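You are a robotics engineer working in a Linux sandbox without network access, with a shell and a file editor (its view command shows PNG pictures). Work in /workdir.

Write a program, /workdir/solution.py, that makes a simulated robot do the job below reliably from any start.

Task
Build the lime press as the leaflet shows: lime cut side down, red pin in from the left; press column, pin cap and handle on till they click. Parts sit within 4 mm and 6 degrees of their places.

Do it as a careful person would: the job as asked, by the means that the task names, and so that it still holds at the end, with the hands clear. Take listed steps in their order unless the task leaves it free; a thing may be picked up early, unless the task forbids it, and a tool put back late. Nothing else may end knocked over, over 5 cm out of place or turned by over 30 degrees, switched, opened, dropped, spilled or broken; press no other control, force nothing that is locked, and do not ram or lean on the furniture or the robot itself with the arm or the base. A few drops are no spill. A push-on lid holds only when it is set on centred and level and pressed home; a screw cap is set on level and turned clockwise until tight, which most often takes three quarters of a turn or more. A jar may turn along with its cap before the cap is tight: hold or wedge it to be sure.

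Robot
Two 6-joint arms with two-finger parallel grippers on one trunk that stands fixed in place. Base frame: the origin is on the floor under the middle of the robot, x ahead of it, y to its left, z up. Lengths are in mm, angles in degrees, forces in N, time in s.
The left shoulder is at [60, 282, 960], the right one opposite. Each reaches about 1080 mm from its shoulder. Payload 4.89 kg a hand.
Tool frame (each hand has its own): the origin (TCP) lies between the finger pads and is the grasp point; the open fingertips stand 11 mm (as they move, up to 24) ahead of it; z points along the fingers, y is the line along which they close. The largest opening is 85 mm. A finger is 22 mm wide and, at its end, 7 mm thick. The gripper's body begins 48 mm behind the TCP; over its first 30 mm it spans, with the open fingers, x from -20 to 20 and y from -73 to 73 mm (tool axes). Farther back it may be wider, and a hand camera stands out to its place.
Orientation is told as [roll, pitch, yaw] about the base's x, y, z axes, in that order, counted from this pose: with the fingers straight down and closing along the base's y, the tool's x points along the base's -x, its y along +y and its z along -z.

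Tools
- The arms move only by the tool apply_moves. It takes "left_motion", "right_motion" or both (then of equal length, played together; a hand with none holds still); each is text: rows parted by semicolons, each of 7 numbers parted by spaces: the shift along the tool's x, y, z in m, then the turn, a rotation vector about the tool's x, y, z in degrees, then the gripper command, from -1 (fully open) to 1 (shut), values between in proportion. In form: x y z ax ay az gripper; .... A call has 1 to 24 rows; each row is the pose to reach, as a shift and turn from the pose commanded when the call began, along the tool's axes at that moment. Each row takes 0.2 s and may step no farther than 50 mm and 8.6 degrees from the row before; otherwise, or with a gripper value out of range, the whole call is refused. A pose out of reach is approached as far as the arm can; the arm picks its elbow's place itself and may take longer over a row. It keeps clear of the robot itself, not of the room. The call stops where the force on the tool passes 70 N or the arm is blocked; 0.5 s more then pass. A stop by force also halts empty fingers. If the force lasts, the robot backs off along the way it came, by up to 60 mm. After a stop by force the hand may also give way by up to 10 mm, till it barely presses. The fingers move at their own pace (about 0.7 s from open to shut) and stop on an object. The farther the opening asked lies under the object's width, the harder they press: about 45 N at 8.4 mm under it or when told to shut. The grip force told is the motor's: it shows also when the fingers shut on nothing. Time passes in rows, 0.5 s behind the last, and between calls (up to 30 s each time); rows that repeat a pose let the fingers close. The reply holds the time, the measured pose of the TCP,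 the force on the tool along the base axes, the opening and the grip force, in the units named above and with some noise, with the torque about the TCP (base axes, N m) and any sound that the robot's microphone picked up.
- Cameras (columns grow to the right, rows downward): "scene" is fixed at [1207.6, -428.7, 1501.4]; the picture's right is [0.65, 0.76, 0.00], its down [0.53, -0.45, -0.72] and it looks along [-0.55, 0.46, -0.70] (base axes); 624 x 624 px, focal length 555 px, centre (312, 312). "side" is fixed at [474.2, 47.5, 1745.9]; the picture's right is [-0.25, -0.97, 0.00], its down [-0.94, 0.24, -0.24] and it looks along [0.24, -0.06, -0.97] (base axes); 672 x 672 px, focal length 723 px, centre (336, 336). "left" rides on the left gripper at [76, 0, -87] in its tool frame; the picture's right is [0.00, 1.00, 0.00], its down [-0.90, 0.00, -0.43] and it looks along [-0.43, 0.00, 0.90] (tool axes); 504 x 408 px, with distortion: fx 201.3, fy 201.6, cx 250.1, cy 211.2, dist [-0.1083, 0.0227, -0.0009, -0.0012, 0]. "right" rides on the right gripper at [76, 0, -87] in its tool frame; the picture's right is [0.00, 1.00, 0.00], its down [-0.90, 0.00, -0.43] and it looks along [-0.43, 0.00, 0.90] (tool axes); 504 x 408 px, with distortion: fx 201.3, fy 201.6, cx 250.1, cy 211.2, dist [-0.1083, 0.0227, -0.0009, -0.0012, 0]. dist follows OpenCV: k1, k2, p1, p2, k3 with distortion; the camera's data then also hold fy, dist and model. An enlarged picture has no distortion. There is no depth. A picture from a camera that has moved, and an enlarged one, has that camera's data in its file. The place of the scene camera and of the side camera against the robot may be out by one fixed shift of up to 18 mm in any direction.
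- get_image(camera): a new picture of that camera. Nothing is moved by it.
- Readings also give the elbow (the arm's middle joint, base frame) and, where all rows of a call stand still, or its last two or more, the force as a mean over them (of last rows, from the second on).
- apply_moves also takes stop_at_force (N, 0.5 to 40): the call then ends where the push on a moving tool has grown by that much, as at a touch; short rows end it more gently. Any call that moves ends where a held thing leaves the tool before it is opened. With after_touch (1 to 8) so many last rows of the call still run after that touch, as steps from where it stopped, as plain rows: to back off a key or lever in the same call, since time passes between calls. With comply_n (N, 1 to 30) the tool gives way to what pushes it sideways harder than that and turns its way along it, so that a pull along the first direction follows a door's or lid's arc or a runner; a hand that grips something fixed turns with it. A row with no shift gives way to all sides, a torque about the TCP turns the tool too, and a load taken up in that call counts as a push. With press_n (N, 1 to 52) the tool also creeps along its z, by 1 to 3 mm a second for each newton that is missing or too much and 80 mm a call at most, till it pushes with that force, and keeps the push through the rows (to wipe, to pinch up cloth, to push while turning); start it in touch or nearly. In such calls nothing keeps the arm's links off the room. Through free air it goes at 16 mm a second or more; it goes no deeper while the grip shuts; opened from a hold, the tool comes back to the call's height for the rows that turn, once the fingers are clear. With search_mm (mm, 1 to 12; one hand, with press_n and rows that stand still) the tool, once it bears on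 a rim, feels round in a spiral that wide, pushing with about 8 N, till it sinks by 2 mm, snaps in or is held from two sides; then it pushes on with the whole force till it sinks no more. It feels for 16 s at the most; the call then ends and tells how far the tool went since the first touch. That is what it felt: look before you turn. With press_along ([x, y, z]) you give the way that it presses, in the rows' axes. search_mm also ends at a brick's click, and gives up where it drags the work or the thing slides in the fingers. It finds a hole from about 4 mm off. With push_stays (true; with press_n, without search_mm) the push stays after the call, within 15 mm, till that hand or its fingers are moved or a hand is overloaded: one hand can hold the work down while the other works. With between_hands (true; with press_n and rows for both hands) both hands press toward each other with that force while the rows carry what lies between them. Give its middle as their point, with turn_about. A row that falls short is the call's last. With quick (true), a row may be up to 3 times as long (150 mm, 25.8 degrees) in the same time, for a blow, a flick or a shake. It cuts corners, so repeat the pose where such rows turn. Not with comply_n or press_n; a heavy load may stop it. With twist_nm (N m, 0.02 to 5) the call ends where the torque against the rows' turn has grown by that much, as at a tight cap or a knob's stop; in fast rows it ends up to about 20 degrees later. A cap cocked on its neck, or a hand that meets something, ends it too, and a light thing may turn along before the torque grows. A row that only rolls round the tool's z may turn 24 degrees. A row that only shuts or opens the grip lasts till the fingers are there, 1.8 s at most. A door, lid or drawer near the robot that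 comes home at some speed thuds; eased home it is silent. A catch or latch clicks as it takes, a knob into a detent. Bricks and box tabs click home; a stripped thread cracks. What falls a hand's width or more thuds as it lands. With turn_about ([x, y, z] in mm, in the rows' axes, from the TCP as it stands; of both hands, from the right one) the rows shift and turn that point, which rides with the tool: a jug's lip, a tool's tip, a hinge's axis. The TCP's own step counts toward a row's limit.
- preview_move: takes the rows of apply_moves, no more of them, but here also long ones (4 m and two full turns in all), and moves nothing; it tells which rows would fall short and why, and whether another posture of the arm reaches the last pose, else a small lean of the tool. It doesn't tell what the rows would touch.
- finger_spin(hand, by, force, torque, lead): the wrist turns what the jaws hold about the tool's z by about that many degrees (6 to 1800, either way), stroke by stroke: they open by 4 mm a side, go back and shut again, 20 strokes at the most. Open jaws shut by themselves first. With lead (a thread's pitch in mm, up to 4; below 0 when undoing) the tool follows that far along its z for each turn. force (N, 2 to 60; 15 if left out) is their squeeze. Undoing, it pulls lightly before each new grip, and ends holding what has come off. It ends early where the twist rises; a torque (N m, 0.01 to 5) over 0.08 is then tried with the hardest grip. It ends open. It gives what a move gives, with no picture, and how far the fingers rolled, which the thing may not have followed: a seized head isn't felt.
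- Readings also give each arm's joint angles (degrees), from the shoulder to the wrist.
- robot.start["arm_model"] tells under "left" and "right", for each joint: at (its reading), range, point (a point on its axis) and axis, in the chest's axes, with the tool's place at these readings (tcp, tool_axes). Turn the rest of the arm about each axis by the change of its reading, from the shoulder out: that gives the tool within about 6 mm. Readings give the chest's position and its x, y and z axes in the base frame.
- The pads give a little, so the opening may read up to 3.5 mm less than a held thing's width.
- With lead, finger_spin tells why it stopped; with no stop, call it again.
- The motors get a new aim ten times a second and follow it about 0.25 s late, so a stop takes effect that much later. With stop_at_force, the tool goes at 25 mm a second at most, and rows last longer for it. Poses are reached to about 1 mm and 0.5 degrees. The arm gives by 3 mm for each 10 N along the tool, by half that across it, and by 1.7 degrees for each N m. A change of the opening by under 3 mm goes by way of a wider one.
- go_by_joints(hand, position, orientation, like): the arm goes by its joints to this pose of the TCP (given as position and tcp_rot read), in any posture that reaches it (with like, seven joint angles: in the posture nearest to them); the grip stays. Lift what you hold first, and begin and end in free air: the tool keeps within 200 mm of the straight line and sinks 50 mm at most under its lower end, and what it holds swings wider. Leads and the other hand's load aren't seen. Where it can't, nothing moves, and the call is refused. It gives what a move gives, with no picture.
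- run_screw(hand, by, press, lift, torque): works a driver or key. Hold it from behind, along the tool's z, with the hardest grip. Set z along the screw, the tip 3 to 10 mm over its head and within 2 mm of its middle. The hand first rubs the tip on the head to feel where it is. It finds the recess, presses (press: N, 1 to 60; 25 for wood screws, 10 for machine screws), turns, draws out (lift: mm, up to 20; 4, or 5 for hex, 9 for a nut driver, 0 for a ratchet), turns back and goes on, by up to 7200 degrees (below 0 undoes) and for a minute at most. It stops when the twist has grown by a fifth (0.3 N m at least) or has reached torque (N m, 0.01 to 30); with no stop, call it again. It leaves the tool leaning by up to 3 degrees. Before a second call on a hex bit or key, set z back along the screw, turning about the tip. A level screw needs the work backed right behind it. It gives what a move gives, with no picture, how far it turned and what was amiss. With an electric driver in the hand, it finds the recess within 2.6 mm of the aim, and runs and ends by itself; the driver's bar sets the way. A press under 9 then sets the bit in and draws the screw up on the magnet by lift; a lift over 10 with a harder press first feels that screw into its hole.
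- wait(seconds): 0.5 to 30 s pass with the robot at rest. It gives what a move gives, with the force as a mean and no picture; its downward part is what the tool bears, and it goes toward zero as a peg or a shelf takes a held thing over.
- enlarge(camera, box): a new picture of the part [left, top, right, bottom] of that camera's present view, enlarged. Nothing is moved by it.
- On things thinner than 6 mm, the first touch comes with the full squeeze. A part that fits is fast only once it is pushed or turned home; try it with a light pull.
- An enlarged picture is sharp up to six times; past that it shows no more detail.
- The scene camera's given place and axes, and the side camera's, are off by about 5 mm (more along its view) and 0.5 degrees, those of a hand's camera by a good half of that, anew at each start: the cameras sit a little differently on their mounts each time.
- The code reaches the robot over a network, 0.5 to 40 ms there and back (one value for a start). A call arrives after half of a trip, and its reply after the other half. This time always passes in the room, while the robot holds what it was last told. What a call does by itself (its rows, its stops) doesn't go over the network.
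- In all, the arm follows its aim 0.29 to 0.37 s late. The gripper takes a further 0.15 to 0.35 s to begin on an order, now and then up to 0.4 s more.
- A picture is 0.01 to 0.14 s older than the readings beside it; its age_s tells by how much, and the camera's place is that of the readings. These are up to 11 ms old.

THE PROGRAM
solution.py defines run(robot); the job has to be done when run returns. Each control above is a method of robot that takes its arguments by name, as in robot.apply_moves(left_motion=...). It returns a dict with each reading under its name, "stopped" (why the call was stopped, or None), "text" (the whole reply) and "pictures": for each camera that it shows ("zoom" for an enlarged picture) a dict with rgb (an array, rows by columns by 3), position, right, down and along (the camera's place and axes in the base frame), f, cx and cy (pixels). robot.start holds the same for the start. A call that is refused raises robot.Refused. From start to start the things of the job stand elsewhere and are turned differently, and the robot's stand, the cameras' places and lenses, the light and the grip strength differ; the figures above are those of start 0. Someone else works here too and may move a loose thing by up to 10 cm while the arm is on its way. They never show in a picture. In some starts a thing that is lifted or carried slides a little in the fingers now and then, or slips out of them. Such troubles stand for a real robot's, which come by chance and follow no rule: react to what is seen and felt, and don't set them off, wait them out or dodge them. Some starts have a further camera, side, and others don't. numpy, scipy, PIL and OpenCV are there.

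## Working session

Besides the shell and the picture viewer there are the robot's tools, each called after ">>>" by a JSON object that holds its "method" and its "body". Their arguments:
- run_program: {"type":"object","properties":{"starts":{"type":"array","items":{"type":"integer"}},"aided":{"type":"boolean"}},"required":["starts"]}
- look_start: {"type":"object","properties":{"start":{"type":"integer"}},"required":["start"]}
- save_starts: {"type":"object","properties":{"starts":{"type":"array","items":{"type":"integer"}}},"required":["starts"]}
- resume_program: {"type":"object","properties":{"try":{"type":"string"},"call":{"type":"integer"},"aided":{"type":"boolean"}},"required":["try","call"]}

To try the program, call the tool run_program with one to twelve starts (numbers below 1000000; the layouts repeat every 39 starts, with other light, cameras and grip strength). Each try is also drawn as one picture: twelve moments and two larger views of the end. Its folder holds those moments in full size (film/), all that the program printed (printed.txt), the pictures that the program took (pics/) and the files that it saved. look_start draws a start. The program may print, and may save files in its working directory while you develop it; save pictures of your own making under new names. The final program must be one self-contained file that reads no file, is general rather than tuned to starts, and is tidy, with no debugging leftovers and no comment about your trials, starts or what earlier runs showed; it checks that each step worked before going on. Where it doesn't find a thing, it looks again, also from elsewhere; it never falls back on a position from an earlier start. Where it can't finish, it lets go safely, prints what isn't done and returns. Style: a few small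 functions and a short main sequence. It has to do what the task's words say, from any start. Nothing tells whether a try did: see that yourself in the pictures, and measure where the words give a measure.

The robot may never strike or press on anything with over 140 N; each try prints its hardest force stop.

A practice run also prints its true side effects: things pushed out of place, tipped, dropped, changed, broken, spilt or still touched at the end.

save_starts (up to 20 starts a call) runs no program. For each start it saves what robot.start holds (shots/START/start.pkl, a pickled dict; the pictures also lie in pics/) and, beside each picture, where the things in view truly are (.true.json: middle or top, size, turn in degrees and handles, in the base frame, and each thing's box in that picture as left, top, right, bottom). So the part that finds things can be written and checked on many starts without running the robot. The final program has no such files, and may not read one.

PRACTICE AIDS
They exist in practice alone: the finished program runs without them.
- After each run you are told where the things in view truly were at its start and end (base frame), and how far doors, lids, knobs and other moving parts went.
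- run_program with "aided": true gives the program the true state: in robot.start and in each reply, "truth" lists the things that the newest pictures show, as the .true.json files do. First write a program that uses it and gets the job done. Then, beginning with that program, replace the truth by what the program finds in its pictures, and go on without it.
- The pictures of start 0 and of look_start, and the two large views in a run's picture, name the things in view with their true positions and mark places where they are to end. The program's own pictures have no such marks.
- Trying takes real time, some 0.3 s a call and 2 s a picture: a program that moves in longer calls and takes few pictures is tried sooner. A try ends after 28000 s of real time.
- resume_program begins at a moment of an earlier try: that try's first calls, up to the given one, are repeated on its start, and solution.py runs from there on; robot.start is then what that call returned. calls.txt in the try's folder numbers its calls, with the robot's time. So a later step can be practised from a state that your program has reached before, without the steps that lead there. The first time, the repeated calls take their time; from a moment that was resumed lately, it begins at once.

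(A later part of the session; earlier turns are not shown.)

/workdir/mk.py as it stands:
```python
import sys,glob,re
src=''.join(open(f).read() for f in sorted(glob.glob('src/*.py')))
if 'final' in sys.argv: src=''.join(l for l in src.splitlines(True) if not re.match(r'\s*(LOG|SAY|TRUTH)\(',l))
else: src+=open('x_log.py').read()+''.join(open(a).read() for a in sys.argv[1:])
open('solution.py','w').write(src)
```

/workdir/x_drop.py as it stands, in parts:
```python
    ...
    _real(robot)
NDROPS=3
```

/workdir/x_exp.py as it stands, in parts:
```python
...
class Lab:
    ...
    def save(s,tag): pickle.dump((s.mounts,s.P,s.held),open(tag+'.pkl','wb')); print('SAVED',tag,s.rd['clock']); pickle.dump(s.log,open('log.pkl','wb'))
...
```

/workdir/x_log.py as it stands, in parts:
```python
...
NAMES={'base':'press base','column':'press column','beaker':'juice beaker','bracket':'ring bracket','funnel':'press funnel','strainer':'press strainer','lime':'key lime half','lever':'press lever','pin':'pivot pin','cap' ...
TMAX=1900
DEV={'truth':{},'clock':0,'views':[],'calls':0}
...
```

```bash
cd /workdir && python3 - <<'EOF'
from PIL import Image,ImageDraw
rows={391:(228,230,244,246),400:(94,96,111,113),403:(191,193,208,210),405:(164,166,182,184)}
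W,H=330,267; im=Image.new('RGB',(W*4,H*4))
for r,(s,ns) in enumerate(rows.items()):
    for i,n in enumerate(ns):
        t=Image.open(f'runs/046_start{s}/pics/{n:03d}_zoom.png').convert('RGB').resize((W,H)); ImageDraw.Draw(t).text((4,4),f'{s}:{n}',fill=(255,255,0)); im.paste(t,(i*W,r*H))
im.save('v/pm.png')
EOF
```

```text
(no output)
```

View /workdir/v/pm.png

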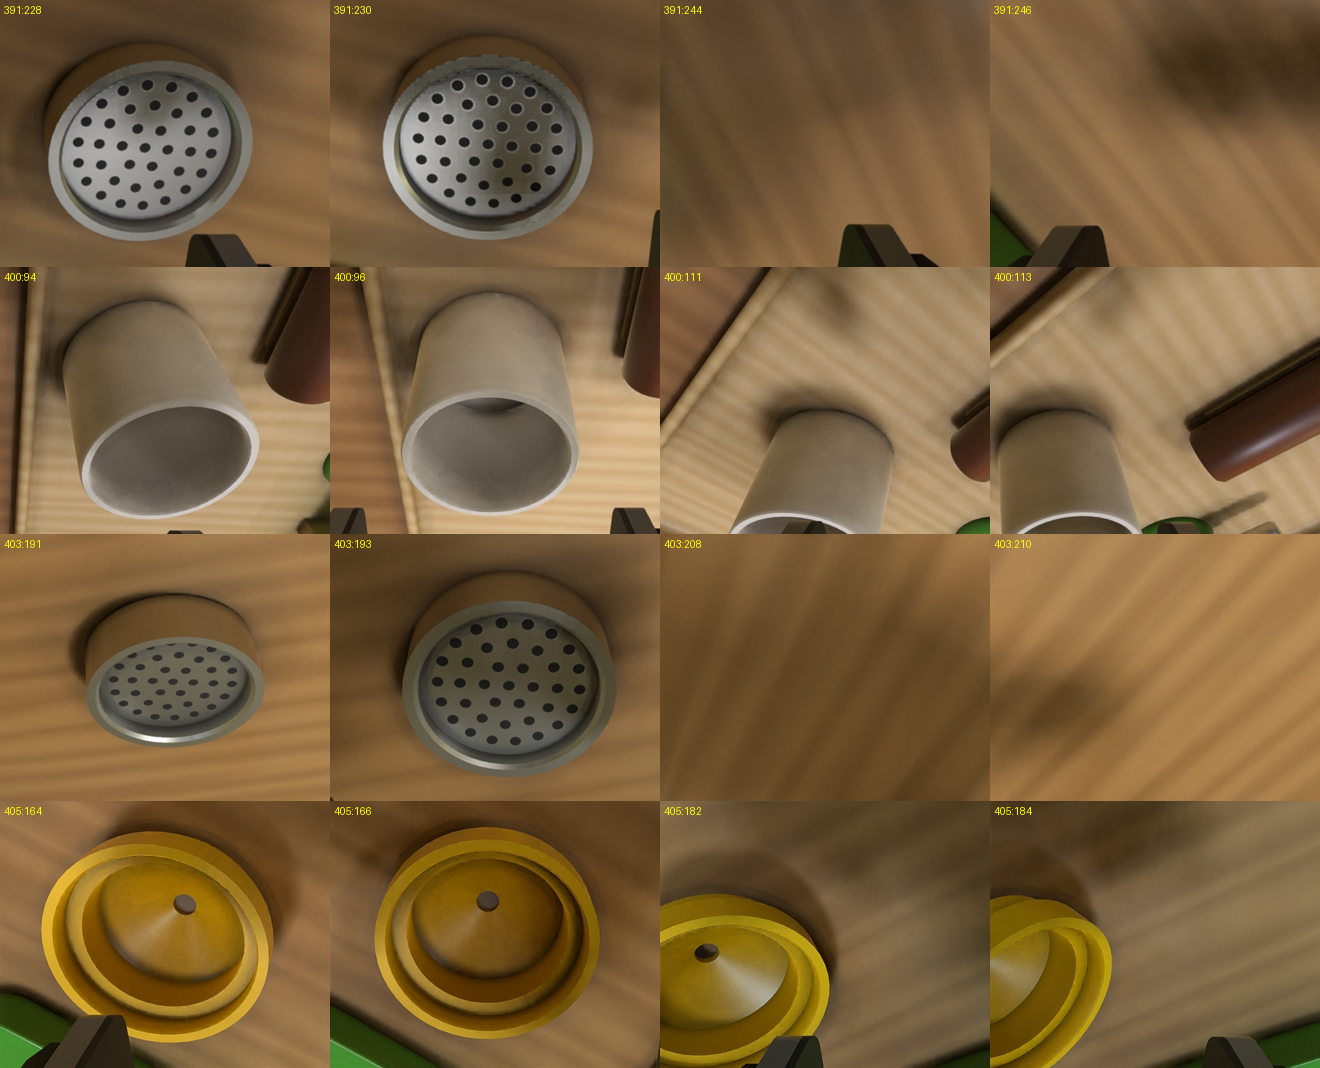

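```bash
cd /workdir && sed -i 's/^NDROPS=3/NDROPS=2/' x_drop.py && sed -i 's/^TMAX=1900/TMAX=1800/' x_log.py && timeout 500 python3 mock.py 0 3 column beaker v | cut -c1-220; python3 mk.py x_drop.py && python3 -c "import solution"
```

```text
ok column s0 L21 [577.  88.]: 0 relays [[-0.0, 1.0, -0.0]] cpu1
FAIL column s1 L9 [985.  35.]: !no hand can take the column as it lies@pick_up/approach !no hand can take the column as it lies@pick_up/approach 1 relays [[0.0, -1.0, -0.1], [-0.0, -1.0, -0.1]] cpu2
ok column s2 L24 [687. 348.]: 0 relays [[1.0, -0.0, -0.0]] cpu1
ok beaker s0 L21 [ 969. -176.]: [r 34 w49 42>55] 1 relays [[0.3, 1.0, -0.0], [-0.0, -0.0, 1.0]] cpu8
ok beaker s1 L9 [993. -96.]: [r 54 w49 37>55] 1 relays [[-0.7, -0.7, -0.0], [-0.0, -0.0, 1.0]] cpu9
ok beaker s2 L24 [ 685. -468.]: 0 relays [[-0.0, 0.0, 1.0]] cpu2
```

>>> {"method": "run_program", "body": {"starts": [397,447,449,453,463,464,465,466,467,441,443,446], "aided": true}}

```text
start 397: the program ran to its end; ended at 857 s after 465 calls; force stops 0; side effects: none; picture: runs/047_start397/film.png
truly, at the start (base frame, mm): press base middle [673.0, -31.0, 749.0], turned -102.0 degrees; juice beaker middle [812.0, -358.0, 766.0], turned -70.0 degrees; ring bracket middle [773.0, 308.0, 757.0], turned 88.0 degrees; press funnel middle [610.0, 332.0, 756.0], turned 24.0 degrees; press strainer middle [593.0, -292.0, 753.0], turned 176.0 degrees; key lime half middle [621.0, -413.0, 751.0], turned -44.0 degrees; press lever middle [701.0, -175.0, 759.0], turned -90.0 degrees; pivot pin middle [602.0, 111.0, 756.0], turned 90.0 degrees; press column middle [807.0, 221.0, 812.0], turned -90.0 degrees; pin cap middle [574.0, -185.0, 756.0], turned 89.0 degrees; lever handle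 middle [602.0, -235.0, 757.0], turned -90.0 degrees; left press parts tray middle [662.0, 160.0, 754.0], turned -90.0 degrees; right press parts tray middle [662.0, -230.0, 748.0], turned -90.0 degrees
truly, at the end (base frame, mm): press base middle [673.0, -31.0, 749.0], turned -102.0 degrees; juice beaker middle [653.0, -27.0, 778.0], turned -82.0 degrees; ring bracket middle [684.0, -33.0, 838.0], turned -102.0 degrees; press funnel middle [653.0, -27.0, 826.0], turned -4.0 degrees; press strainer middle [652.0, -26.0, 843.0], turned 176.0 degrees; key lime half middle [653.0, -27.0, 857.0], turned 4.0 degrees; press lever middle [671.0, -30.0, 873.0], turned -103.0 degrees; pivot pin middle [727.0, -41.0, 878.0], turned -86.0 degrees; press column middle [726.0, -42.0, 818.0], turned -102.0 degrees; pin cap middle [721.0, -65.0, 878.0], turned -180.0 degrees; lever handle middle [594.0, -13.0, 875.0], turned -103.0 degrees
INJ strainer t320 [641. -71. 888.] -> ([634.0, -117.0, 757.0], -124.0, 22)
Trouble: injected.
INJ lever t558 [ 717. -138.  857.] -> ([702.0, -173.0, 759.0], -91.0, 90)
Trouble: injected.
The press is built.
clock 857 cpu 73

start 447: the program ran to its end; ended at 1289 s after 664 calls; force stops 0; side effects: none; picture: runs/047_start447/film.png
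truly, at the start (base frame, mm): press base middle [779.0, -50.0, 749.0], turned -87.0 degrees; juice beaker middle [738.0, -366.0, 766.0], turned 67.0 degrees; ring bracket middle [714.0, 200.0, 762.0], turned -90.0 degrees; press funnel middle [887.0, 284.0, 756.0], turned -27.0 degrees; press strainer middle [776.0, -254.0, 753.0], turned -177.0 degrees; key lime half middle [944.0, -203.0, 751.0], turned 176.0 degrees; press lever middle [801.0, -175.0, 759.0], turned -90.0 degrees; pivot pin middle [702.0, 111.0, 756.0], turned 90.0 degrees; press column middle [762.0, 276.0, 812.0], turned 91.0 degrees; pin cap middle [674.0, -185.0, 756.0], turned 93.0 degrees; lever handle middle [702.0, -235.0, 757.0], turned -90.0 degrees; right press parts tray middle [762.0, -230.0, 748.0], turned -90.0 degrees; left press parts tray middle [762.0, 160.0, 754.0], turned -90.0 degrees
truly, at the end (base frame, mm): press base middle [779.0, -50.0, 749.0], turned -87.0 degrees; juice beaker middle [759.0, -51.0, 778.0], turned 86.0 degrees; ring bracket middle [791.0, -50.0, 838.0], turned -87.0 degrees; press funnel middle [759.0, -52.0, 826.0], turned -163.0 degrees; press strainer middle [759.0, -51.0, 843.0], turned -158.0 degrees; key lime half middle [760.0, -51.0, 857.0], turned 179.0 degrees; press lever middle [777.0, -50.0, 873.0], turned -87.0 degrees; pivot pin middle [834.0, -46.0, 878.0], turned -157.0 degrees; press column middle [834.0, -47.0, 818.0], turned 93.0 degrees; pin cap middle [836.0, -71.0, 879.0], turned -180.0 degrees; lever handle middle [699.0, -54.0, 875.0], turned -87.0 degrees
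INJ column t110 [772. 205. 939.] -> ([794.0, 159.0, 775.0], -2.0, 98)
Trouble: injected.
Trouble: the funnel has slipped from the left hand.
INJ cap t898 [ 840. -111.  897.] -> ([866.0, -229.0, 756.0], 1.0, 90)
Trouble: injected.
The press is built.
clock 1289 cpu 119

start 449: the program ran to its end; ended at 1495 s after 681 calls; force stops 0; side effects: none; picture: runs/047_start449/film.png
truly, at the start (base frame, mm): press base middle [769.0, -71.0, 749.0], turned -86.0 degrees; juice beaker middle [818.0, -411.0, 766.0], turned 95.0 degrees; ring bracket middle [664.0, 150.0, 762.0], turned -90.0 degrees; press funnel middle [780.0, 152.0, 762.0], turned -90.0 degrees; press strainer middle [633.0, -75.0, 748.0], turned 17.0 degrees; key lime half middle [678.0, -478.0, 751.0], turned -122.0 degrees; press lever middle [751.0, -225.0, 759.0], turned -90.0 degrees; pivot pin middle [652.0, 61.0, 756.0], turned 90.0 degrees; press column middle [778.0, 286.0, 812.0], turned 176.0 degrees; pin cap middle [624.0, -235.0, 756.0], turned 92.0 degrees; lever handle middle [652.0, -285.0, 757.0], turned -90.0 degrees; right press parts tray middle [712.0, -280.0, 748.0], turned -90.0 degrees; left press parts tray middle [712.0, 110.0, 754.0], turned -90.0 degrees
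truly, at the end (base frame, mm): press base middle [769.0, -71.0, 749.0], turned -86.0 degrees; juice beaker middle [749.0, -72.0, 778.0], turned 114.0 degrees; ring bracket middle [780.0, -70.0, 838.0], turned -86.0 degrees; press funnel middle [748.0, -72.0, 826.0], turned -100.0 degrees; press strainer middle [747.0, -72.0, 843.0], turned 22.0 degrees; key lime half middle [746.0, -72.0, 857.0], turned -135.0 degrees; press lever middle [761.0, -72.0, 874.0], turned -86.0 degrees; pivot pin middle [652.0, 61.0, 756.0], turned 111.0 degrees; press column middle [824.0, -67.0, 818.0], turned 94.0 degrees; pin cap middle [624.0, -235.0, 756.0], turned 88.0 degrees; lever handle middle [652.0, -285.0, 757.0], turned -90.0 degrees
INJ lever t410 [792. -69. 921.] -> ([761.0, -72.0, 874.0], -86.0, 95)
Trouble: injected.
Trouble: the lime is not seen in its place.
Trouble: the lime could not be made out from close by.
Trouble: no hand can take the lime as it lies.
Trouble: the lime is no longer where it was.
Trouble: the lime is no longer where it was.
Stopped: too many attempts. Not done: lime, lever, pin, cap, handle
clock 1495 cpu 241

start 453: the program ran to its end; ended at 1170 s after 605 calls; force stops 0; side effects: none; picture: runs/047_start453/film.png
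truly, at the start (base frame, mm): press base middle [733.0, -36.0, 749.0], turned -86.0 degrees; juice beaker middle [765.0, -382.0, 766.0], turned -133.0 degrees; ring bracket middle [664.0, 200.0, 762.0], turned -90.0 degrees; press funnel middle [865.0, 151.0, 757.0], turned -68.0 degrees; press strainer middle [722.0, -275.0, 753.0], turned -90.0 degrees; key lime half middle [570.0, -355.0, 751.0], turned -86.0 degrees; press lever middle [751.0, -175.0, 759.0], turned -90.0 degrees; pivot pin middle [652.0, 111.0, 756.0], turned 90.0 degrees; press column middle [717.0, 283.0, 812.0], turned -45.0 degrees; pin cap middle [624.0, -185.0, 756.0], turned 93.0 degrees; lever handle middle [652.0, -235.0, 757.0], turned -90.0 degrees; left press parts tray middle [712.0, 160.0, 754.0], turned -90.0 degrees; right press parts tray middle [712.0, -230.0, 748.0], turned -90.0 degrees
truly, at the end (base frame, mm): press base middle [733.0, -36.0, 749.0], turned -86.0 degrees; juice beaker middle [713.0, -38.0, 778.0], turned -118.0 degrees; ring bracket middle [744.0, -35.0, 838.0], turned -86.0 degrees; press funnel middle [713.0, -37.0, 826.0], turned -50.0 degrees; press strainer middle [712.0, -37.0, 843.0], turned -72.0 degrees; key lime half middle [713.0, -37.0, 857.0], turned -83.0 degrees; press lever middle [731.0, -36.0, 873.0], turned -86.0 degrees; pivot pin middle [787.0, -30.0, 878.0], turned 35.0 degrees; press column middle [788.0, -32.0, 818.0], turned -86.0 degrees; pin cap middle [789.0, -55.0, 878.0], turned -166.0 degrees; lever handle middle [653.0, -41.0, 875.0], turned -86.0 degrees
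Trouble: the beaker has slipped from the right hand.
INJ bracket t480 [771.   7. 950.] -> ([730.0, 37.0, 773.0], -86.0, 5)
Trouble: injected.
INJ funnel t636 [762.  31. 938.] -> ([778.0, 44.0, 763.0], -99.0, 5)
Trouble: injected.
Trouble: the pin has slipped from the left hand.
The press is built.
clock 1170 cpu 99

start 463: the program ran to its end; ended at 1112 s after 571 calls; force stops 0; side effects: none; picture: runs/047_start463/film.png
truly, at the start (base frame, mm): press base middle [810.0, 0.0, 749.0], turned -95.0 degrees; juice beaker middle [844.0, -225.0, 771.0], turned -90.0 degrees; ring bracket middle [714.0, 250.0, 762.0], turned -90.0 degrees; press funnel middle [649.0, 14.0, 756.0], turned 152.0 degrees; press strainer middle [766.0, -246.0, 753.0], turned -22.0 degrees; key lime half middle [711.0, -328.0, 751.0], turned 146.0 degrees; press lever middle [801.0, -125.0, 759.0], turned -90.0 degrees; pivot pin middle [702.0, 161.0, 756.0], turned 90.0 degrees; press column middle [928.0, 365.0, 812.0], turned -136.0 degrees; pin cap middle [674.0, -135.0, 756.0], turned 97.0 degrees; lever handle middle [702.0, -185.0, 757.0], turned -90.0 degrees; left press parts tray middle [762.0, 210.0, 754.0], turned -90.0 degrees; right press parts tray middle [762.0, -180.0, 748.0], turned -90.0 degrees
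truly, at the end (base frame, mm): press base middle [810.0, 0.0, 749.0], turned -95.0 degrees; juice beaker middle [789.0, 2.0, 778.0], turned -64.0 degrees; ring bracket middle [822.0, 0.0, 838.0], turned -95.0 degrees; press funnel middle [790.0, 2.0, 826.0], turned 161.0 degrees; press strainer middle [790.0, 2.0, 843.0], turned 20.0 degrees; key lime half middle [791.0, 2.0, 857.0], turned 156.0 degrees; press lever middle [809.0, 1.0, 873.0], turned -95.0 degrees; pivot pin middle [865.0, -2.0, 879.0], turned 175.0 degrees; press column middle [865.0, -4.0, 818.0], turned -95.0 degrees; pin cap middle [863.0, -27.0, 879.0], turned -14.0 degrees; lever handle middle [731.0, 7.0, 875.0], turned -95.0 degrees
INJ column t114 [864.  21. 921.] -> ([878.0, 75.0, 812.0], -103.0, 0)
Trouble: injected.
INJ lever t551 [832.  -1. 924.] -> ([802.0, 0.0, 874.0], -93.0, 95)
Trouble: injected.
Trouble: the pin has slipped from the left hand.
The press is built.
clock 1112 cpu 101

start 464: the program ran to its end; ended at 1757 s after 721 calls; force stops 0; side effects: none; picture: runs/047_start464/film.png
truly, at the start (base frame, mm): press base middle [732.0, -90.0, 749.0], turned -90.0 degrees; juice beaker middle [603.0, -119.0, 766.0], turned -180.0 degrees; ring bracket middle [664.0, 150.0, 762.0], turned -90.0 degrees; press funnel middle [741.0, 235.0, 756.0], turned 156.0 degrees; press strainer middle [786.0, -344.0, 753.0], turned 127.0 degrees; key lime half middle [559.0, -376.0, 751.0], turned 106.0 degrees; press lever middle [751.0, -225.0, 759.0], turned -90.0 degrees; pivot pin middle [652.0, 61.0, 756.0], turned 90.0 degrees; press column middle [560.0, 40.0, 812.0], turned -170.0 degrees; pin cap middle [624.0, -235.0, 756.0], turned 97.0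 degrees; lever handle middle [652.0, -285.0, 757.0], turned -90.0 degrees; left press parts tray middle [712.0, 110.0, 754.0], turned -90.0 degrees; right press parts tray middle [712.0, -280.0, 748.0], turned -90.0 degrees
truly, at the end (base frame, mm): press base middle [732.0, -90.0, 749.0], turned -90.0 degrees; juice beaker middle [712.0, -90.0, 778.0], turned 167.0 degrees; ring bracket middle [743.0, -90.0, 838.0], turned -90.0 degrees; press funnel middle [712.0, -90.0, 826.0], turned 135.0 degrees; press strainer middle [712.0, -89.0, 843.0], turned 163.0 degrees; key lime half middle [712.0, -89.0, 857.0], turned 136.0 degrees; press lever middle [792.0, -133.0, 769.0], turned 90.0 degrees; pivot pin middle [652.0, 61.0, 756.0], turned 90.0 degrees; press column middle [787.0, -90.0, 818.0], turned -90.0 degrees; pin cap middle [624.0, -235.0, 756.0], turned 80.0 degrees; lever handle middle [652.0, -285.0, 757.0], turned -90.0 degrees
INJ column t111 [788. -89. 907.] -> ([763.0, -150.0, 779.0], 102.0, 85)
Trouble: injected.
INJ lever t545 [ 760. -125.  947.] -> ([791.0, -130.0, 769.0], 100.0, 90)
Trouble: injected.
Trouble: the fingers missed the lever.
Trouble: no hand can take the lever as it lies.
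Trouble: the lever could not be made out from close by.
Trouble: no hand can take the lever as it lies.
Trouble: no hand can take the lever as it lies.
Stopped: too many attempts. Not done: lever, pin, cap, handle
clock 1757 cpu 404

start 465: the program ran to its end; ended at 1039 s after 490 calls; force stops 0; side effects: none; picture: runs/047_start465/film.png
truly, at the start (base frame, mm): press base middle [803.0, 35.0, 749.0], turned -89.0 degrees; juice beaker middle [906.0, -330.0, 766.0], turned 158.0 degrees; ring bracket middle [764.0, 250.0, 762.0], turned -90.0 degrees; press funnel middle [971.0, 308.0, 757.0], turned -84.0 degrees; press strainer middle [888.0, -208.0, 753.0], turned 30.0 degrees; key lime half middle [734.0, -330.0, 751.0], turned 96.0 degrees; press lever middle [851.0, -125.0, 759.0], turned -90.0 degrees; pivot pin middle [752.0, 161.0, 756.0], turned 90.0 degrees; press column middle [958.0, 29.0, 812.0], turned -175.0 degrees; pin cap middle [724.0, -135.0, 756.0], turned 97.0 degrees; lever handle middle [752.0, -185.0, 757.0], turned -90.0 degrees; right press parts tray middle [812.0, -180.0, 748.0], turned -90.0 degrees; left press parts tray middle [812.0, 210.0, 754.0], turned -90.0 degrees
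truly, at the end (base frame, mm): press base middle [803.0, 35.0, 749.0], turned -89.0 degrees; juice beaker middle [783.0, 35.0, 778.0], turned 157.0 degrees; ring bracket middle [815.0, 35.0, 838.0], turned -89.0 degrees; press funnel middle [782.0, 34.0, 826.0], turned -113.0 degrees; press strainer middle [782.0, 34.0, 843.0], turned 45.0 degrees; key lime half middle [782.0, 34.0, 857.0], turned 111.0 degrees; press lever middle [854.0, -14.0, 771.0], turned -130.0 degrees; pivot pin middle [752.0, 161.0, 756.0], turned 90.0 degrees; press column middle [858.0, 36.0, 818.0], turned 91.0 degrees; pin cap middle [724.0, -135.0, 756.0], turned 88.0 degrees; lever handle middle [752.0, -185.0, 757.0], turned -90.0 degrees
Trouble: the fingers met something on their way to the bracket.
INJ funnel t289 [776.  38. 871.] -> ([783.0, 35.0, 827.0], -114.0, 1)
Trouble: injected.
INJ lever t468 [829.  15. 942.] -> ([854.0, -14.0, 771.0], -130.0, 64)
Trouble: injected.
Trouble: no hand can take the lever as it lies.
Trouble: no hand can take the lever as it lies.
Trouble: no hand can take the lever as it lies.
Trouble: no hand can take the lever as it lies.
Trouble: no hand can take the lever as it lies.
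Stopped: too many attempts. Not done: lever, pin, cap, handle
clock 1039 cpu 185

start 466: the program ran to its end; ended at 860 s after 473 calls; force stops 0; side effects: none; picture: runs/047_start466/film.png
truly, at the start (base frame, mm): press base middle [737.0, 6.0, 749.0], turned -98.0 degrees; juice beaker middle [877.0, -274.0, 766.0], turned 146.0 degrees; ring bracket middle [664.0, 250.0, 762.0], turned -90.0 degrees; press funnel middle [871.0, 273.0, 757.0], turned -45.0 degrees; press strainer middle [663.0, -378.0, 748.0], turned -112.0 degrees; key lime half middle [774.0, -337.0, 751.0], turned -150.0 degrees; press lever middle [751.0, -125.0, 759.0], turned -90.0 degrees; pivot pin middle [652.0, 161.0, 756.0], turned 90.0 degrees; press column middle [563.0, 134.0, 812.0], turned -96.0 degrees; pin cap middle [624.0, -135.0, 756.0], turned 92.0 degrees; lever handle middle [652.0, -185.0, 757.0], turned -90.0 degrees; right press parts tray middle [712.0, -180.0, 748.0], turned -90.0 degrees; left press parts tray middle [712.0, 210.0, 754.0], turned -90.0 degrees
truly, at the end (base frame, mm): press base middle [737.0, 6.0, 749.0], turned -98.0 degrees; juice beaker middle [718.0, 9.0, 778.0], turned 138.0 degrees; ring bracket middle [748.0, 4.0, 838.0], turned -98.0 degrees; press funnel middle [717.0, 9.0, 826.0], turned -66.0 degrees; press strainer middle [716.0, 9.0, 843.0], turned -135.0 degrees; key lime half middle [717.0, 9.0, 857.0], turned -143.0 degrees; press lever middle [735.0, 6.0, 873.0], turned -98.0 degrees; pivot pin middle [791.0, 0.0, 878.0], turned -116.0 degrees; press column middle [791.0, -2.0, 818.0], turned -98.0 degrees; pin cap middle [788.0, -25.0, 878.0], turned -113.0 degrees; lever handle middle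 [657.0, 18.0, 875.0], turned -98.0 degrees
INJ bracket t223 [772.  57. 946.] -> ([742.0, 97.0, 767.0], -107.0, 17)
Trouble: injected.
INJ handle t688 [630.  22. 893.] -> ([641.0, 19.0, 765.0], -100.0, 118)
Trouble: injected.
The press is built.
clock 860 cpu 64

start 467: the program ran to its end; ended at 722 s after 420 calls; force stops 0; side effects: none; picture: runs/047_start467/film.png
truly, at the start (base frame, mm): press base middle [657.0, 21.0, 749.0], turned -95.0 degrees; juice beaker middle [668.0, -355.0, 766.0], turned -107.0 degrees; ring bracket middle [564.0, 250.0, 762.0], turned -90.0 degrees; press funnel middle [507.0, -16.0, 756.0], turned 114.0 degrees; press strainer middle [582.0, -332.0, 748.0], turned -105.0 degrees; key lime half middle [461.0, -136.0, 751.0], turned 76.0 degrees; press lever middle [651.0, -125.0, 759.0], turned -90.0 degrees; pivot pin middle [552.0, 161.0, 756.0], turned 90.0 degrees; press column middle [708.0, 338.0, 812.0], turned -83.0 degrees; pin cap middle [524.0, -135.0, 756.0], turned 92.0 degrees; lever handle middle [552.0, -185.0, 757.0], turned -90.0 degrees; left press parts tray middle [612.0, 210.0, 754.0], turned -90.0 degrees; right press parts tray middle [612.0, -180.0, 748.0], turned -90.0 degrees; lime press leaflet middle [947.0, -90.0, 873.0], turned -103.0 degrees
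truly, at the end (base frame, mm): press base middle [657.0, 21.0, 749.0], turned -96.0 degrees; juice beaker middle [637.0, 22.0, 778.0], turned -67.0 degrees; ring bracket middle [668.0, 19.0, 838.0], turned -95.0 degrees; press funnel middle [637.0, 22.0, 826.0], turned 109.0 degrees; press strainer middle [637.0, 21.0, 843.0], turned -46.0 degrees; key lime half middle [637.0, 22.0, 857.0], turned 115.0 degrees; press lever middle [655.0, 21.0, 873.0], turned -95.0 degrees; pivot pin middle [712.0, 17.0, 878.0], turned 176.0 degrees; press column middle [712.0, 16.0, 818.0], turned -95.0 degrees; pin cap middle [710.0, -8.0, 878.0], turned -4.0 degrees; lever handle middle [577.0, 27.0, 875.0], turned -95.0 degrees; left press parts tray middle [612.0, 210.0, 754.0], turned -90.0 degrees; right press parts tray middle [612.0, -180.0, 748.0], turned -90.0 degrees
INJ column t111 [711.  16. 895.] -> ([712.0, 16.0, 819.0], -95.0, 0)
Trouble: injected.
INJ funnel t303 [526. -10. 818.] -> ([522.0, -39.0, 757.0], 84.0, 32)
Trouble: injected.
The press is built.
clock 722 cpu 51

start 441: the program ran to its end; ended at 976 s after 539 calls; force stops 0; side effects: none; picture: runs/047_start441/film.png
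truly, at the start (base frame, mm): press base middle [889.0, -24.0, 749.0], turned -86.0 degrees; juice beaker middle [1041.0, -324.0, 766.0], turned 71.0 degrees; ring bracket middle [814.0, 200.0, 762.0], turned -90.0 degrees; press funnel middle [1024.0, 96.0, 757.0], turned -27.0 degrees; press strainer middle [941.0, -277.0, 753.0], turned 52.0 degrees; key lime half middle [845.0, -353.0, 751.0], turned 92.0 degrees; press lever middle [901.0, -175.0, 759.0], turned -90.0 degrees; pivot pin middle [802.0, 111.0, 756.0], turned 90.0 degrees; press column middle [903.0, 330.0, 812.0], turned 42.0 degrees; pin cap middle [774.0, -185.0, 756.0], turned 97.0 degrees; lever handle middle [802.0, -235.0, 757.0], turned -90.0 degrees; left press parts tray middle [862.0, 160.0, 754.0], turned -90.0 degrees; right press parts tray middle [862.0, -230.0, 748.0], turned -90.0 degrees
truly, at the end (base frame, mm): press base middle [804.0, -34.0, 749.0], turned -86.0 degrees; juice beaker middle [785.0, -35.0, 778.0], turned 90.0 degrees; ring bracket middle [816.0, -33.0, 838.0], turned -86.0 degrees; press funnel middle [784.0, -34.0, 826.0], turned -64.0 degrees; press strainer middle [784.0, -34.0, 843.0], turned 71.0 degrees; key lime half middle [784.0, -34.0, 857.0], turned 108.0 degrees; press lever middle [802.0, -33.0, 873.0], turned -87.0 degrees; pivot pin middle [859.0, -28.0, 878.0], turned 4.0 degrees; press column middle [859.0, -30.0, 818.0], turned 94.0 degrees; pin cap middle [861.0, -53.0, 878.0], turned -175.0 degrees; lever handle middle [724.0, -38.0, 875.0], turned -87.0 degrees
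INJ lime t402 [790. -78. 889.] -> ([801.0, -119.0, 760.0], 160.0, 29)
Trouble: injected.
INJ pin t647 [826. 108. 809.] -> ([771.0, 91.0, 753.0], 87.0, 100)
Trouble: injected.
The press is built.
clock 976 cpu 71

start 443: the program ran to its end; ended at 874 s after 471 calls; force stops 0; side effects: none; picture: runs/047_start443/film.png
truly, at the start (base frame, mm): press base middle [725.0, 14.0, 749.0], turned -96.0 degrees; juice beaker middle [705.0, -356.0, 766.0], turned 150.0 degrees; ring bracket middle [661.0, 349.0, 757.0], turned 109.0 degrees; press funnel middle [738.0, 167.0, 762.0], turned 154.0 degrees; press strainer middle [744.0, -202.0, 753.0], turned 6.0 degrees; key lime half middle [793.0, -356.0, 751.0], turned 13.0 degrees; press lever middle [751.0, -125.0, 759.0], turned -90.0 degrees; pivot pin middle [652.0, 161.0, 756.0], turned 90.0 degrees; press column middle [879.0, 45.0, 812.0], turned -74.0 degrees; pin cap middle [624.0, -135.0, 756.0], turned 94.0 degrees; lever handle middle [652.0, -185.0, 757.0], turned -90.0 degrees; right press parts tray middle [712.0, -180.0, 748.0], turned -90.0 degrees; left press parts tray middle [712.0, 210.0, 754.0], turned -90.0 degrees
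truly, at the end (base frame, mm): press base middle [725.0, 14.0, 749.0], turned -96.0 degrees; juice beaker middle [705.0, 16.0, 778.0], turned 174.0 degrees; ring bracket middle [736.0, 13.0, 838.0], turned -96.0 degrees; press funnel middle [705.0, 17.0, 826.0], turned 41.0 degrees; press strainer middle [705.0, 16.0, 843.0], turned -47.0 degrees; key lime half middle [705.0, 16.0, 857.0], turned -11.0 degrees; press lever middle [723.0, 15.0, 873.0], turned -96.0 degrees; pivot pin middle [780.0, 10.0, 878.0], turned 179.0 degrees; press column middle [780.0, 9.0, 818.0], turned -96.0 degrees; pin cap middle [777.0, -14.0, 878.0], turned 174.0 degrees; lever handle middle [645.0, 23.0, 875.0], turned -96.0 degrees
INJ funnel t284 [709.  38. 897.] -> ([732.0, 92.0, 762.0], 136.0, 4)
Trouble: injected.
INJ strainer t439 [716. -49. 888.] -> ([727.0, -106.0, 767.0], 2.0, 43)
Trouble: injected.
The press is built.
clock 874 cpu 76

start 446: the program ran to its end; ended at 1393 s after 718 calls; force stops 0; side effects: none; picture: runs/047_start446/film.png
truly, at the start (base frame, mm): press base middle [802.0, -78.0, 749.0], turned -90.0 degrees; juice beaker middle [652.0, -423.0, 766.0], turned 146.0 degrees; ring bracket middle [764.0, 90.0, 762.0], turned -5.0 degrees; press funnel middle [921.0, 52.0, 757.0], turned -14.0 degrees; press strainer middle [769.0, -407.0, 748.0], turned -28.0 degrees; key lime half middle [640.0, -121.0, 751.0], turned 179.0 degrees; press lever middle [801.0, -225.0, 759.0], turned -90.0 degrees; pivot pin middle [702.0, 61.0, 756.0], turned 90.0 degrees; press column middle [948.0, 188.0, 812.0], turned -102.0 degrees; pin cap middle [674.0, -235.0, 756.0], turned 92.0 degrees; lever handle middle [702.0, -285.0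, 757.0], turned -90.0 degrees; right press parts tray middle [762.0, -280.0, 748.0], turned -90.0 degrees; left press parts tray middle [762.0, 110.0, 754.0], turned -90.0 degrees
truly, at the end (base frame, mm): press base middle [802.0, -78.0, 749.0], turned -90.0 degrees; juice beaker middle [781.0, -78.0, 778.0], turned -7.0 degrees; ring bracket middle [813.0, -78.0, 838.0], turned -89.0 degrees; press funnel middle [782.0, -79.0, 826.0], turned -13.0 degrees; press strainer middle [781.0, -79.0, 843.0], turned 61.0 degrees; key lime half middle [782.0, -79.0, 857.0], turned 179.0 degrees; press lever middle [800.0, -78.0, 873.0], turned -89.0 degrees; pivot pin middle [857.0, -75.0, 879.0], turned -90.0 degrees; press column middle [857.0, -78.0, 818.0], turned -89.0 degrees; pin cap middle [731.0, 97.0, 756.0], turned 180.0 degrees; lever handle middle [701.0, -285.0, 757.0], turned -90.0 degrees
INJ column t114 [851. -78. 894.] -> ([857.0, -78.0, 818.0], -90.0, 0)
Trouble: injected.
INJ beaker t192 [ 744. -165.  862.] -> ([671.0, -211.0, 770.0], 71.0, 90)
Trouble: injected.
Trouble: the cap did not go home.
Trouble: the cap did not go home.
Trouble: the cap did not go home.
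Trouble: the fingers met something on their way to the cap.
Trouble: the cap could not be made out from close by.
Trouble: the cap could not be made out from close by.
Stopped: too many attempts. Not done: cap, handle
clock 1392 cpu 127
```

```bash
cd /workdir; awk '/plan pin/{f=1} f' runs/047_start446/log.txt | grep -v " round " | cut -c1-200 | head -190
```

```text
 592 plan pin ('left', 5.3, 28)
 604   seen column [-1.1 -1.2  1.   0.  -0.   0.3] [0.46 0.53]
 604      vs truth column [-1.5 -0.3 -0.2] 0 tilt 0
 609   seen pin [-1.8 -1.2  0.4  0.7  0.  -3.6] [0.60 0.67]
 609      vs truth pin [-1.1 -0.6 -1. ] 1 tilt 90
 609 plan pin ('left', 5.2, 27)
 612   confirm pin [-0.1 -0.5  0.   0.  -0.  -0. ] 0.71
 616    at l [ 0.3  0.   0.3 -0.1 -0.2 -0.1] F [-0.6, 0.6, 0.9] gap 34.9   #347
 617    shut l F [0.0, 0.5, -0.2] gap 21.6   #348
 617   gauged pin [-1.1 -1.1 -0.  -0.   0.  -0. ] 0.47
 623   held pin [-0.   0.1 -0.  -0.   0.  -0. ] [-0.1  0.2 -0.1 -0.   0.2 -0. ] [0.69 0.71]
 632    feel l [-0.  -0.2 -0.9] F [0.8, 0.9, 0.3] gap 21.6 stopped in row 8 (left hand): the force on the tool changed   #355
 634    press 2 l [-0.1 -0.2 -0.9] F [2.8, 1.0, -0.5] gap 21.6   #356
 642   seen pin [ 0.1  0.3 -0.1 -0.3 15.   0.1] [0.60 0.65]
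 642      vs truth pin [-1.4 -1.5 -0.4] 93 tilt 89
 642 plan cap ('right', 5.3, 28)
 654   seen column [ 0.9  1.5 -0.1 -0.   0.  -0.3] [0.46 0.49]
 654      vs truth column [-0.6  1.2 -0.3] 0 tilt 0
 659   seen cap [  1.6 -14.1  -0.3  -0.6   0.2 -29.1] [0.36 0.42]
 659      vs truth cap [ 0.3  1.6 -1.2] 80 tilt 90
 659 plan cap None
 659 relay cap right 3 w 22 lean 1 0 to [731.8 104.4 754. ] up [-0.  0. -1.]
 668   seen cap [ -1.4 -16.1  -0.1 179.3 -15.1   0.2] [0.50 0.51]
 668      vs truth cap [ 0.2  1.2 -1.1] 89 tilt 90
 668 plan cap ('right', 11.5, 29)
 673   seen column [ 0.2  0.1 -0.1  0.   0.  -0.1] [0.49 0.48]
 673      vs truth column [-0.4  1.3 -0.4] -1 tilt 0
 684   seen cap [ 0.2  0.3  0.2 -0.8 -0.  -0.1] [0.56 0.53]
 684      vs truth cap [-0.1  1.  -0.8] 89 tilt 90
 684 plan cap ('right', 9.7, 28)
 686   confirm cap [ 0.  -0.1  0.  -0.  -0.  -0. ] 0.57
 690    at r [-0.3 -0.5 -0.7 -0.1  0.  -0.1] F [-0.7, -0.9, 0.7] gap 35.3   #388
 692    shut r F [-0.8, 0.8, 3.6] gap 22.3   #389
 692   gauged cap [-0.5 -0.5 -0.  -0.   0.  -0. ] 0.5
 702   held cap [-0.  0. -0.  0.  0.  0.] [-0.6  0.4 -1.   0.1 -2.8  0.2] [0.32 0.66]
 711    touching l [-14.9  -1.7   7.4   0.   -0.1  -0.2] F [0.6, 1.6, -0.1] gap 0.1 stopped in row 5 (left hand): the force on the tool changed   #397
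 712    feel r [ -0.3 -11.8  -0.7] F [0.3, -0.9, -0.2] gap 22.3 stopped in row 5 (right hand): the force on the tool changed  #398
 716    press 4 r [  0.3 -10.6  -0.1] F [-0.1, -3.0, 0.6] gap 22.3   #400
 720    press 8 r [  0.4 -10.6  -0.2] F [0.0, -7.5, 0.5] gap 22.3   #402
 724    press 10 r [ 1.  -9.3 -0.2] F [0.2, -9.2, -0.3] gap 22.3   #404
 728    press 2 r [ 0.3 -7.  -0.4] F [-0.3, -1.2, -0.5] gap 22.3   #406
Trouble: the cap did not go home.
 747   seen column [-0.2 -0.  -0.1  0.  -0.   0. ] [0.46 0.46]
 747      vs truth column [-0.6  1.3 -0.5] -1 tilt 0
 750   held cap [ 0.   0.1  0.   0.  -0.   0. ] [0.1 0.2 0.2 0.  2.8 0.1] [0.61 0.65]
 758    touching l [-14.9   0.4   7.2  -0.    0.2  -0.1] F [-0.8, 1.0, 0.2] gap 0.1 stopped in row 5 (left hand): the force on the tool changed   #423
 759    feel r [  0.6 -12.   -0.3] F [0.2, -1.2, -0.1] gap 22.3 stopped in row 6 (right hand): the force on the tool changed  #424
 764    press 4 r [  0.8 -10.6  -0.9] F [-0.3, -3.7, -0.5] gap 22.3   #426
 768    press 8 r [  1.1 -10.6  -0.4] F [0.3, -6.6, 1.5] gap 22.3   #428
 771    press 10 r [ 1.1 -9.3 -0.3] F [0.7, -8.8, 0.2] gap 22.3   #430
 775    press 2 r [ 0.9 -7.4 -0.4] F [0.6, -2.0, -0.4] gap 22.3   #432
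Trouble: the cap did not go home.
 794   seen column [-0.1 -0.2  0.  -0.   0.  -0. ] [0.49 0.41]
 794      vs truth column [-0.6  1.1 -0.5] -1 tilt 0
 796   held cap [-0.   0.1 -0.   0.   0.   0. ] [0.  0.1 0.1 0.  2.9 0.1] [0.63 0.66]
 805    touching l [-14.7  -0.8   7.3  -0.    0.1   0. ] F [-0.8, 0.9, -0.3] gap 0.0 stopped in row 5 (left hand): the force on the tool changed   #449
 806    feel r [  0.4 -12.1  -0.6] F [1.0, -1.7, 0.7] gap 22.3 stopped in row 6 (right hand): the force on the tool changed  #450
 811    press 4 r [  0.6 -10.5   0.4] F [-0.1, -3.0, -0.3] gap 22.3   #452
 814    press 8 r [  0.9 -10.8  -0. ] F [0.4, -7.1, 0.0] gap 22.3   #454
 818    press 10 r [  0.8 -10.   -0.3] F [0.9, -9.2, -0.1] gap 22.3   #456
 822    press 2 r [ 0.4 -8.1  0. ] F [-0.7, -1.6, 0.2] gap 22.3   #458
Trouble: the cap did not go home.
 842    down r [-0.4 -0.1 -1.8  0.2 -0.1 -0.1] F [1.0, 0.2, 0.4] gap 22.3 stopped in row 9 (right hand): the force on the tool changed  #468
 893 find cap [(0.34, 0.37), (0.06, 0.18), (0.05, 0.18)]
 893 studied cap [ 674.6 -247.7  755.7] up [-0. -0.  1.] 0.55
 948 find cap [(0.39, 0.42)]
 948 studied cap [ 675.  -247.5  755.8] up [0. 0. 1.] 0.51
 948      vs truth cap [ 0.   0.5 -0.2] 89 tilt 90
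 962   seen pin [ 0.9  2.4  0.2 -0.7  0.   0. ] [0.61 0.51]
 962      vs truth pin [-0.5 -0.  -1.1] -179 tilt 88
 962 plan cap None
 962 relay cap right 3 w 22 lean 1 0 to [731.8 104.4 754. ] up [-0.  0. -1.]
 973   seen cap [ 0.1  0.1  1.1  0.8 -0.   0.1] [0.66 0.69]
 973      vs truth cap [-0.1  0.6 -1.2] 89 tilt 90
 973 plan cap None
 973 relay cap right 3 w 22 lean 0 0 to [731.8 104.4 754. ] up [-0.  0. -1.]
 980   confirm cap [-0.1  0.1 -0.   0.  -0.   0. ] 0.72
 984    at r [-0.4  0.4 -0.5  0.2 -0.3  0. ] F [-0.4, 0.2, 0.3] gap 35.2   #527
 985    shut r F [-0.7, -0.2, -0.7] gap 21.6   #528
 985   gauged cap [-0.5  0.5 -0.  -0.   0.  -0. ] 0.76
 995    down r [-0.9  0.6 -1.3  0.  -0.3  0.3] F [0.0, -0.6, 0.5] gap 21.6 stopped in row 9 (right hand): the force on the tool changed  #532
1046 find cap [(0.39, 0.43)]
1046 studied cap [730.5  97.5 755.4] up [-0.  0.  1.] 0.54
1100 find cap [(0.53, 0.53)]
1100 studied cap [730.5  97.3 755.9] up [-0.  0.  1.] 0.56
1100      vs truth cap [-0.5  0.3 -0.1] -90 tilt 90
1114   seen pin [ 0.1 -0.  -0.4  0.  -0.   0. ] [0.50 0.59]
1114      vs truth pin [-0.5 -0.1 -1.5] -179 tilt 88
1114 plan cap ('right', 8.2, 32)
1121   seen column [ 0.2 -0.   0.3  0.   0.  -0.1] [0.46 0.48]
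1121      vs truth column [-0.4  1.1 -0.2] -1 tilt 0
1126   seen cap [ 0.3  1.2 -1.  -0.6 -0.  -0.3] [0.70 0.70]
1126      vs truth cap [ 0.   1.5 -1. ] -90 tilt 90
1126 plan cap None
1126 relay cap left 2 w 16 lean 0 0 to [731.8 104.4 754. ] up [1. 0. 0.]
1142   seen cap [ 0.6 -2.2  0.8 -0.2  0.  -0.4] [0.77 0.64]
1142      vs truth cap [-0.9 -0.7 -0.5] 90 tilt 90
1142 plan cap ('right', 8.3, 32)
1153   seen column [ 0.1  0.8 -0.5 -0.  -0.  -0.1] [0.42 0.46]
1153      vs truth column [-0.4  2.  -0.7] -1 tilt 0
1158   seen cap [ 0.8  2.4 -0.6 -0.4  0.   0.1] [0.71 0.69]
1158      vs truth cap [ 0.   1.7 -0.8] 90 tilt 90
1158 plan cap None
1158 relay cap left 2 w 16 lean 0 0 to [731.8 104.4 754. ] up [1. 0. 0.]
1173   seen cap [ 0.1 -2.5  0.7  0.   0.  -0.5] [0.77 0.64]
1173      vs truth cap [-0.7 -0.8 -0.7] 90 tilt 90
1173 plan cap ('right', 8.2, 32)
1184   seen column [ 0.  -0.8  0.4  0.   0.   0.1] [0.48 0.48]
1184      vs truth column [-0.3  1.1 -0.2] -1 tilt 0
1189   seen cap [ 0.7  2.1 -0.2 -0.3  0.   0.2] [0.55 0.66]
1189      vs truth cap [ 0.1  1.3 -0.7] 90 tilt 90
1189 plan cap ('right', 9.6, 32)
1191   confirm cap [-0.   0.1  0.  -0.  -0.  -0. ] 0.73
1195    at r [-2.5 -1.1 -5.6  0.1  0.  -0.4] F [-0.4, 0.2, 1.4] gap 35.6 stopped in row 10 (right hand): the force on the tool change  #623
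Trouble: the fingers met something on their way to the cap.
1200 plan cap ('right', 21.6, 32)
1205   seen column [-0.1  0.1 -0.2  0.   0.  -0.1] [0.48 0.49]
1205      vs truth column [-0.4  1.2 -0.4] -1 tilt 0
1211   seen cap [-0.1  0.5 -0.3 -0.2  0.   0.1] [0.64 0.65]
1211      vs truth cap [ 0.1  1.9 -1. ] 90 tilt 90
1211 plan cap None
1211 relay cap left 2 w 16 lean 0 0 to [731.8 104.4 754. ] up [1. 0. 0.]
1226   seen cap [ 0.5 -2.6  1.2  0.2  0.  -0.3] [0.80 0.71]
1226      vs truth cap [-1.1 -0.7 -0.5] -90 tilt 90
1226 plan cap ('right', 20.6, 32)
1236   seen column [ 0.   0.5 -0.3 -0.  -0.  -0.1] [0.46 0.47]
1236      vs truth column [-0.4  1.7 -0.7] -1 tilt 0
1242   seen cap [ 1.   2.1 -0.5 -0.3 -0.  -0.2] [0.70 0.67]
1242      vs truth cap [ 0.   1.4 -0.7] 90 tilt 90
1242 plan cap None
1242 relay cap left 2 w 16 lean 0 0 to [731.8 104.4 754. ] up [1. 0. 0.]
1256   seen cap [ 0.1 -2.2  0.9 -0.   0.  -0.5] [0.75 0.62]
1256      vs truth cap [-0.9 -0.8 -0.7] 90 tilt 90
1256 plan cap ('right', 20.5, 32)
1267   seen column [-0.  -0.2  0.2  0.  -0.   0. ] [0.47 0.48]
1267      vs truth column [-0.5  1.5 -0.5] -1 tilt 0
1272   seen cap [ 0.9  2.1 -0.4 -0.4  0.   0.1] [0.72 0.70]
1272      vs truth cap [ 0.2  1.4 -0.8] 90 tilt 90
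1272 plan cap None
1272 relay cap left 2 w 16 lean 0 0 to [731.8 104.4 754. ] up [1. 0. 0.]
1287   seen cap [-0.2 -2.1  1.   0.1 -0.  -0.4] [0.79 0.68]
1287      vs truth cap [-0.9 -0.7 -1.1] 90 tilt 90
Trouble: the cap could not be made out from close by.
1289 plan cap ('right', 20.8, 32)
1300   seen column [ 0.1 -0.4  0.4  0.  -0.   0.1] [0.43 0.46]
1300      vs truth column [-0.4  1.1 -0.1] -1 tilt 0
1305   seen cap [ 1.   2.4 -0.1 -0.5  0.   0. ] [0.68 0.70]
1305      vs truth cap [ 0.2  1.7 -0.8] 90 tilt 90
1305 plan cap None
1305 relay cap left 2 w 16 lean 0 0 to [731.8 104.4 754. ] up [1. 0. 0.]
1320   seen cap [ 0.5 -2.4  1.2  0.1  0.  -0.4] [0.80 0.69]
1320      vs truth cap [-1.  -0.7 -0.3] 90 tilt 90
1320 plan cap ('right', 20.5, 32)
1330   seen column [ 0.   0.4 -0.5 -0.   0.  -0. ] [0.46 0.47]
1330      vs truth column [-0.4  1.5 -0.6] -1 tilt 0
1336   seen cap [ 1.   2.1 -0.7 -0.3  0.  -0. ] [0.62 0.62]
1336      vs truth cap [ 0.1  1.4 -0.8] 90 tilt 90
1336 plan cap None
1336 relay cap left 2 w 16 lean 0 0 to [731.8 104.4 754. ] up [1. 0. 0.]
1350   seen cap [ 0.2 -2.1  1.2 -0.1  0.  -0.4] [0.75 0.63]
1350      vs truth cap [-1.1 -0.7 -0.6] 90 tilt 90
1350 plan cap ('right', 20.8, 32)
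1361   seen column [-0.2 -0.5  0.4  0.  -0.   0. ] [0.44 0.47]
1361      vs truth column [-0.6  0.9 -0.2] -1 tilt 0
1367   seen cap [ 1.1  2.3 -0.6 -0.5  0.   0. ] [0.71 0.69]
1367      vs truth cap [ 0.1  1.6 -0.8] 90 tilt 90
1367 plan cap None
1367 relay cap left 2 w 16 lean 0 0 to [731.8 104.4 754. ] up [1. 0. 0.]
1381   seen cap [ 0.2 -2.3  1.   0.2 -0.  -0.4] [0.78 0.67]
1381      vs truth cap [-0.9 -0.7 -0.6] 90 tilt 90
Trouble: the cap could not be made out from close by.
Stopped: too many attempts. Not done: cap, handle
clock 1392 cpu 127
```

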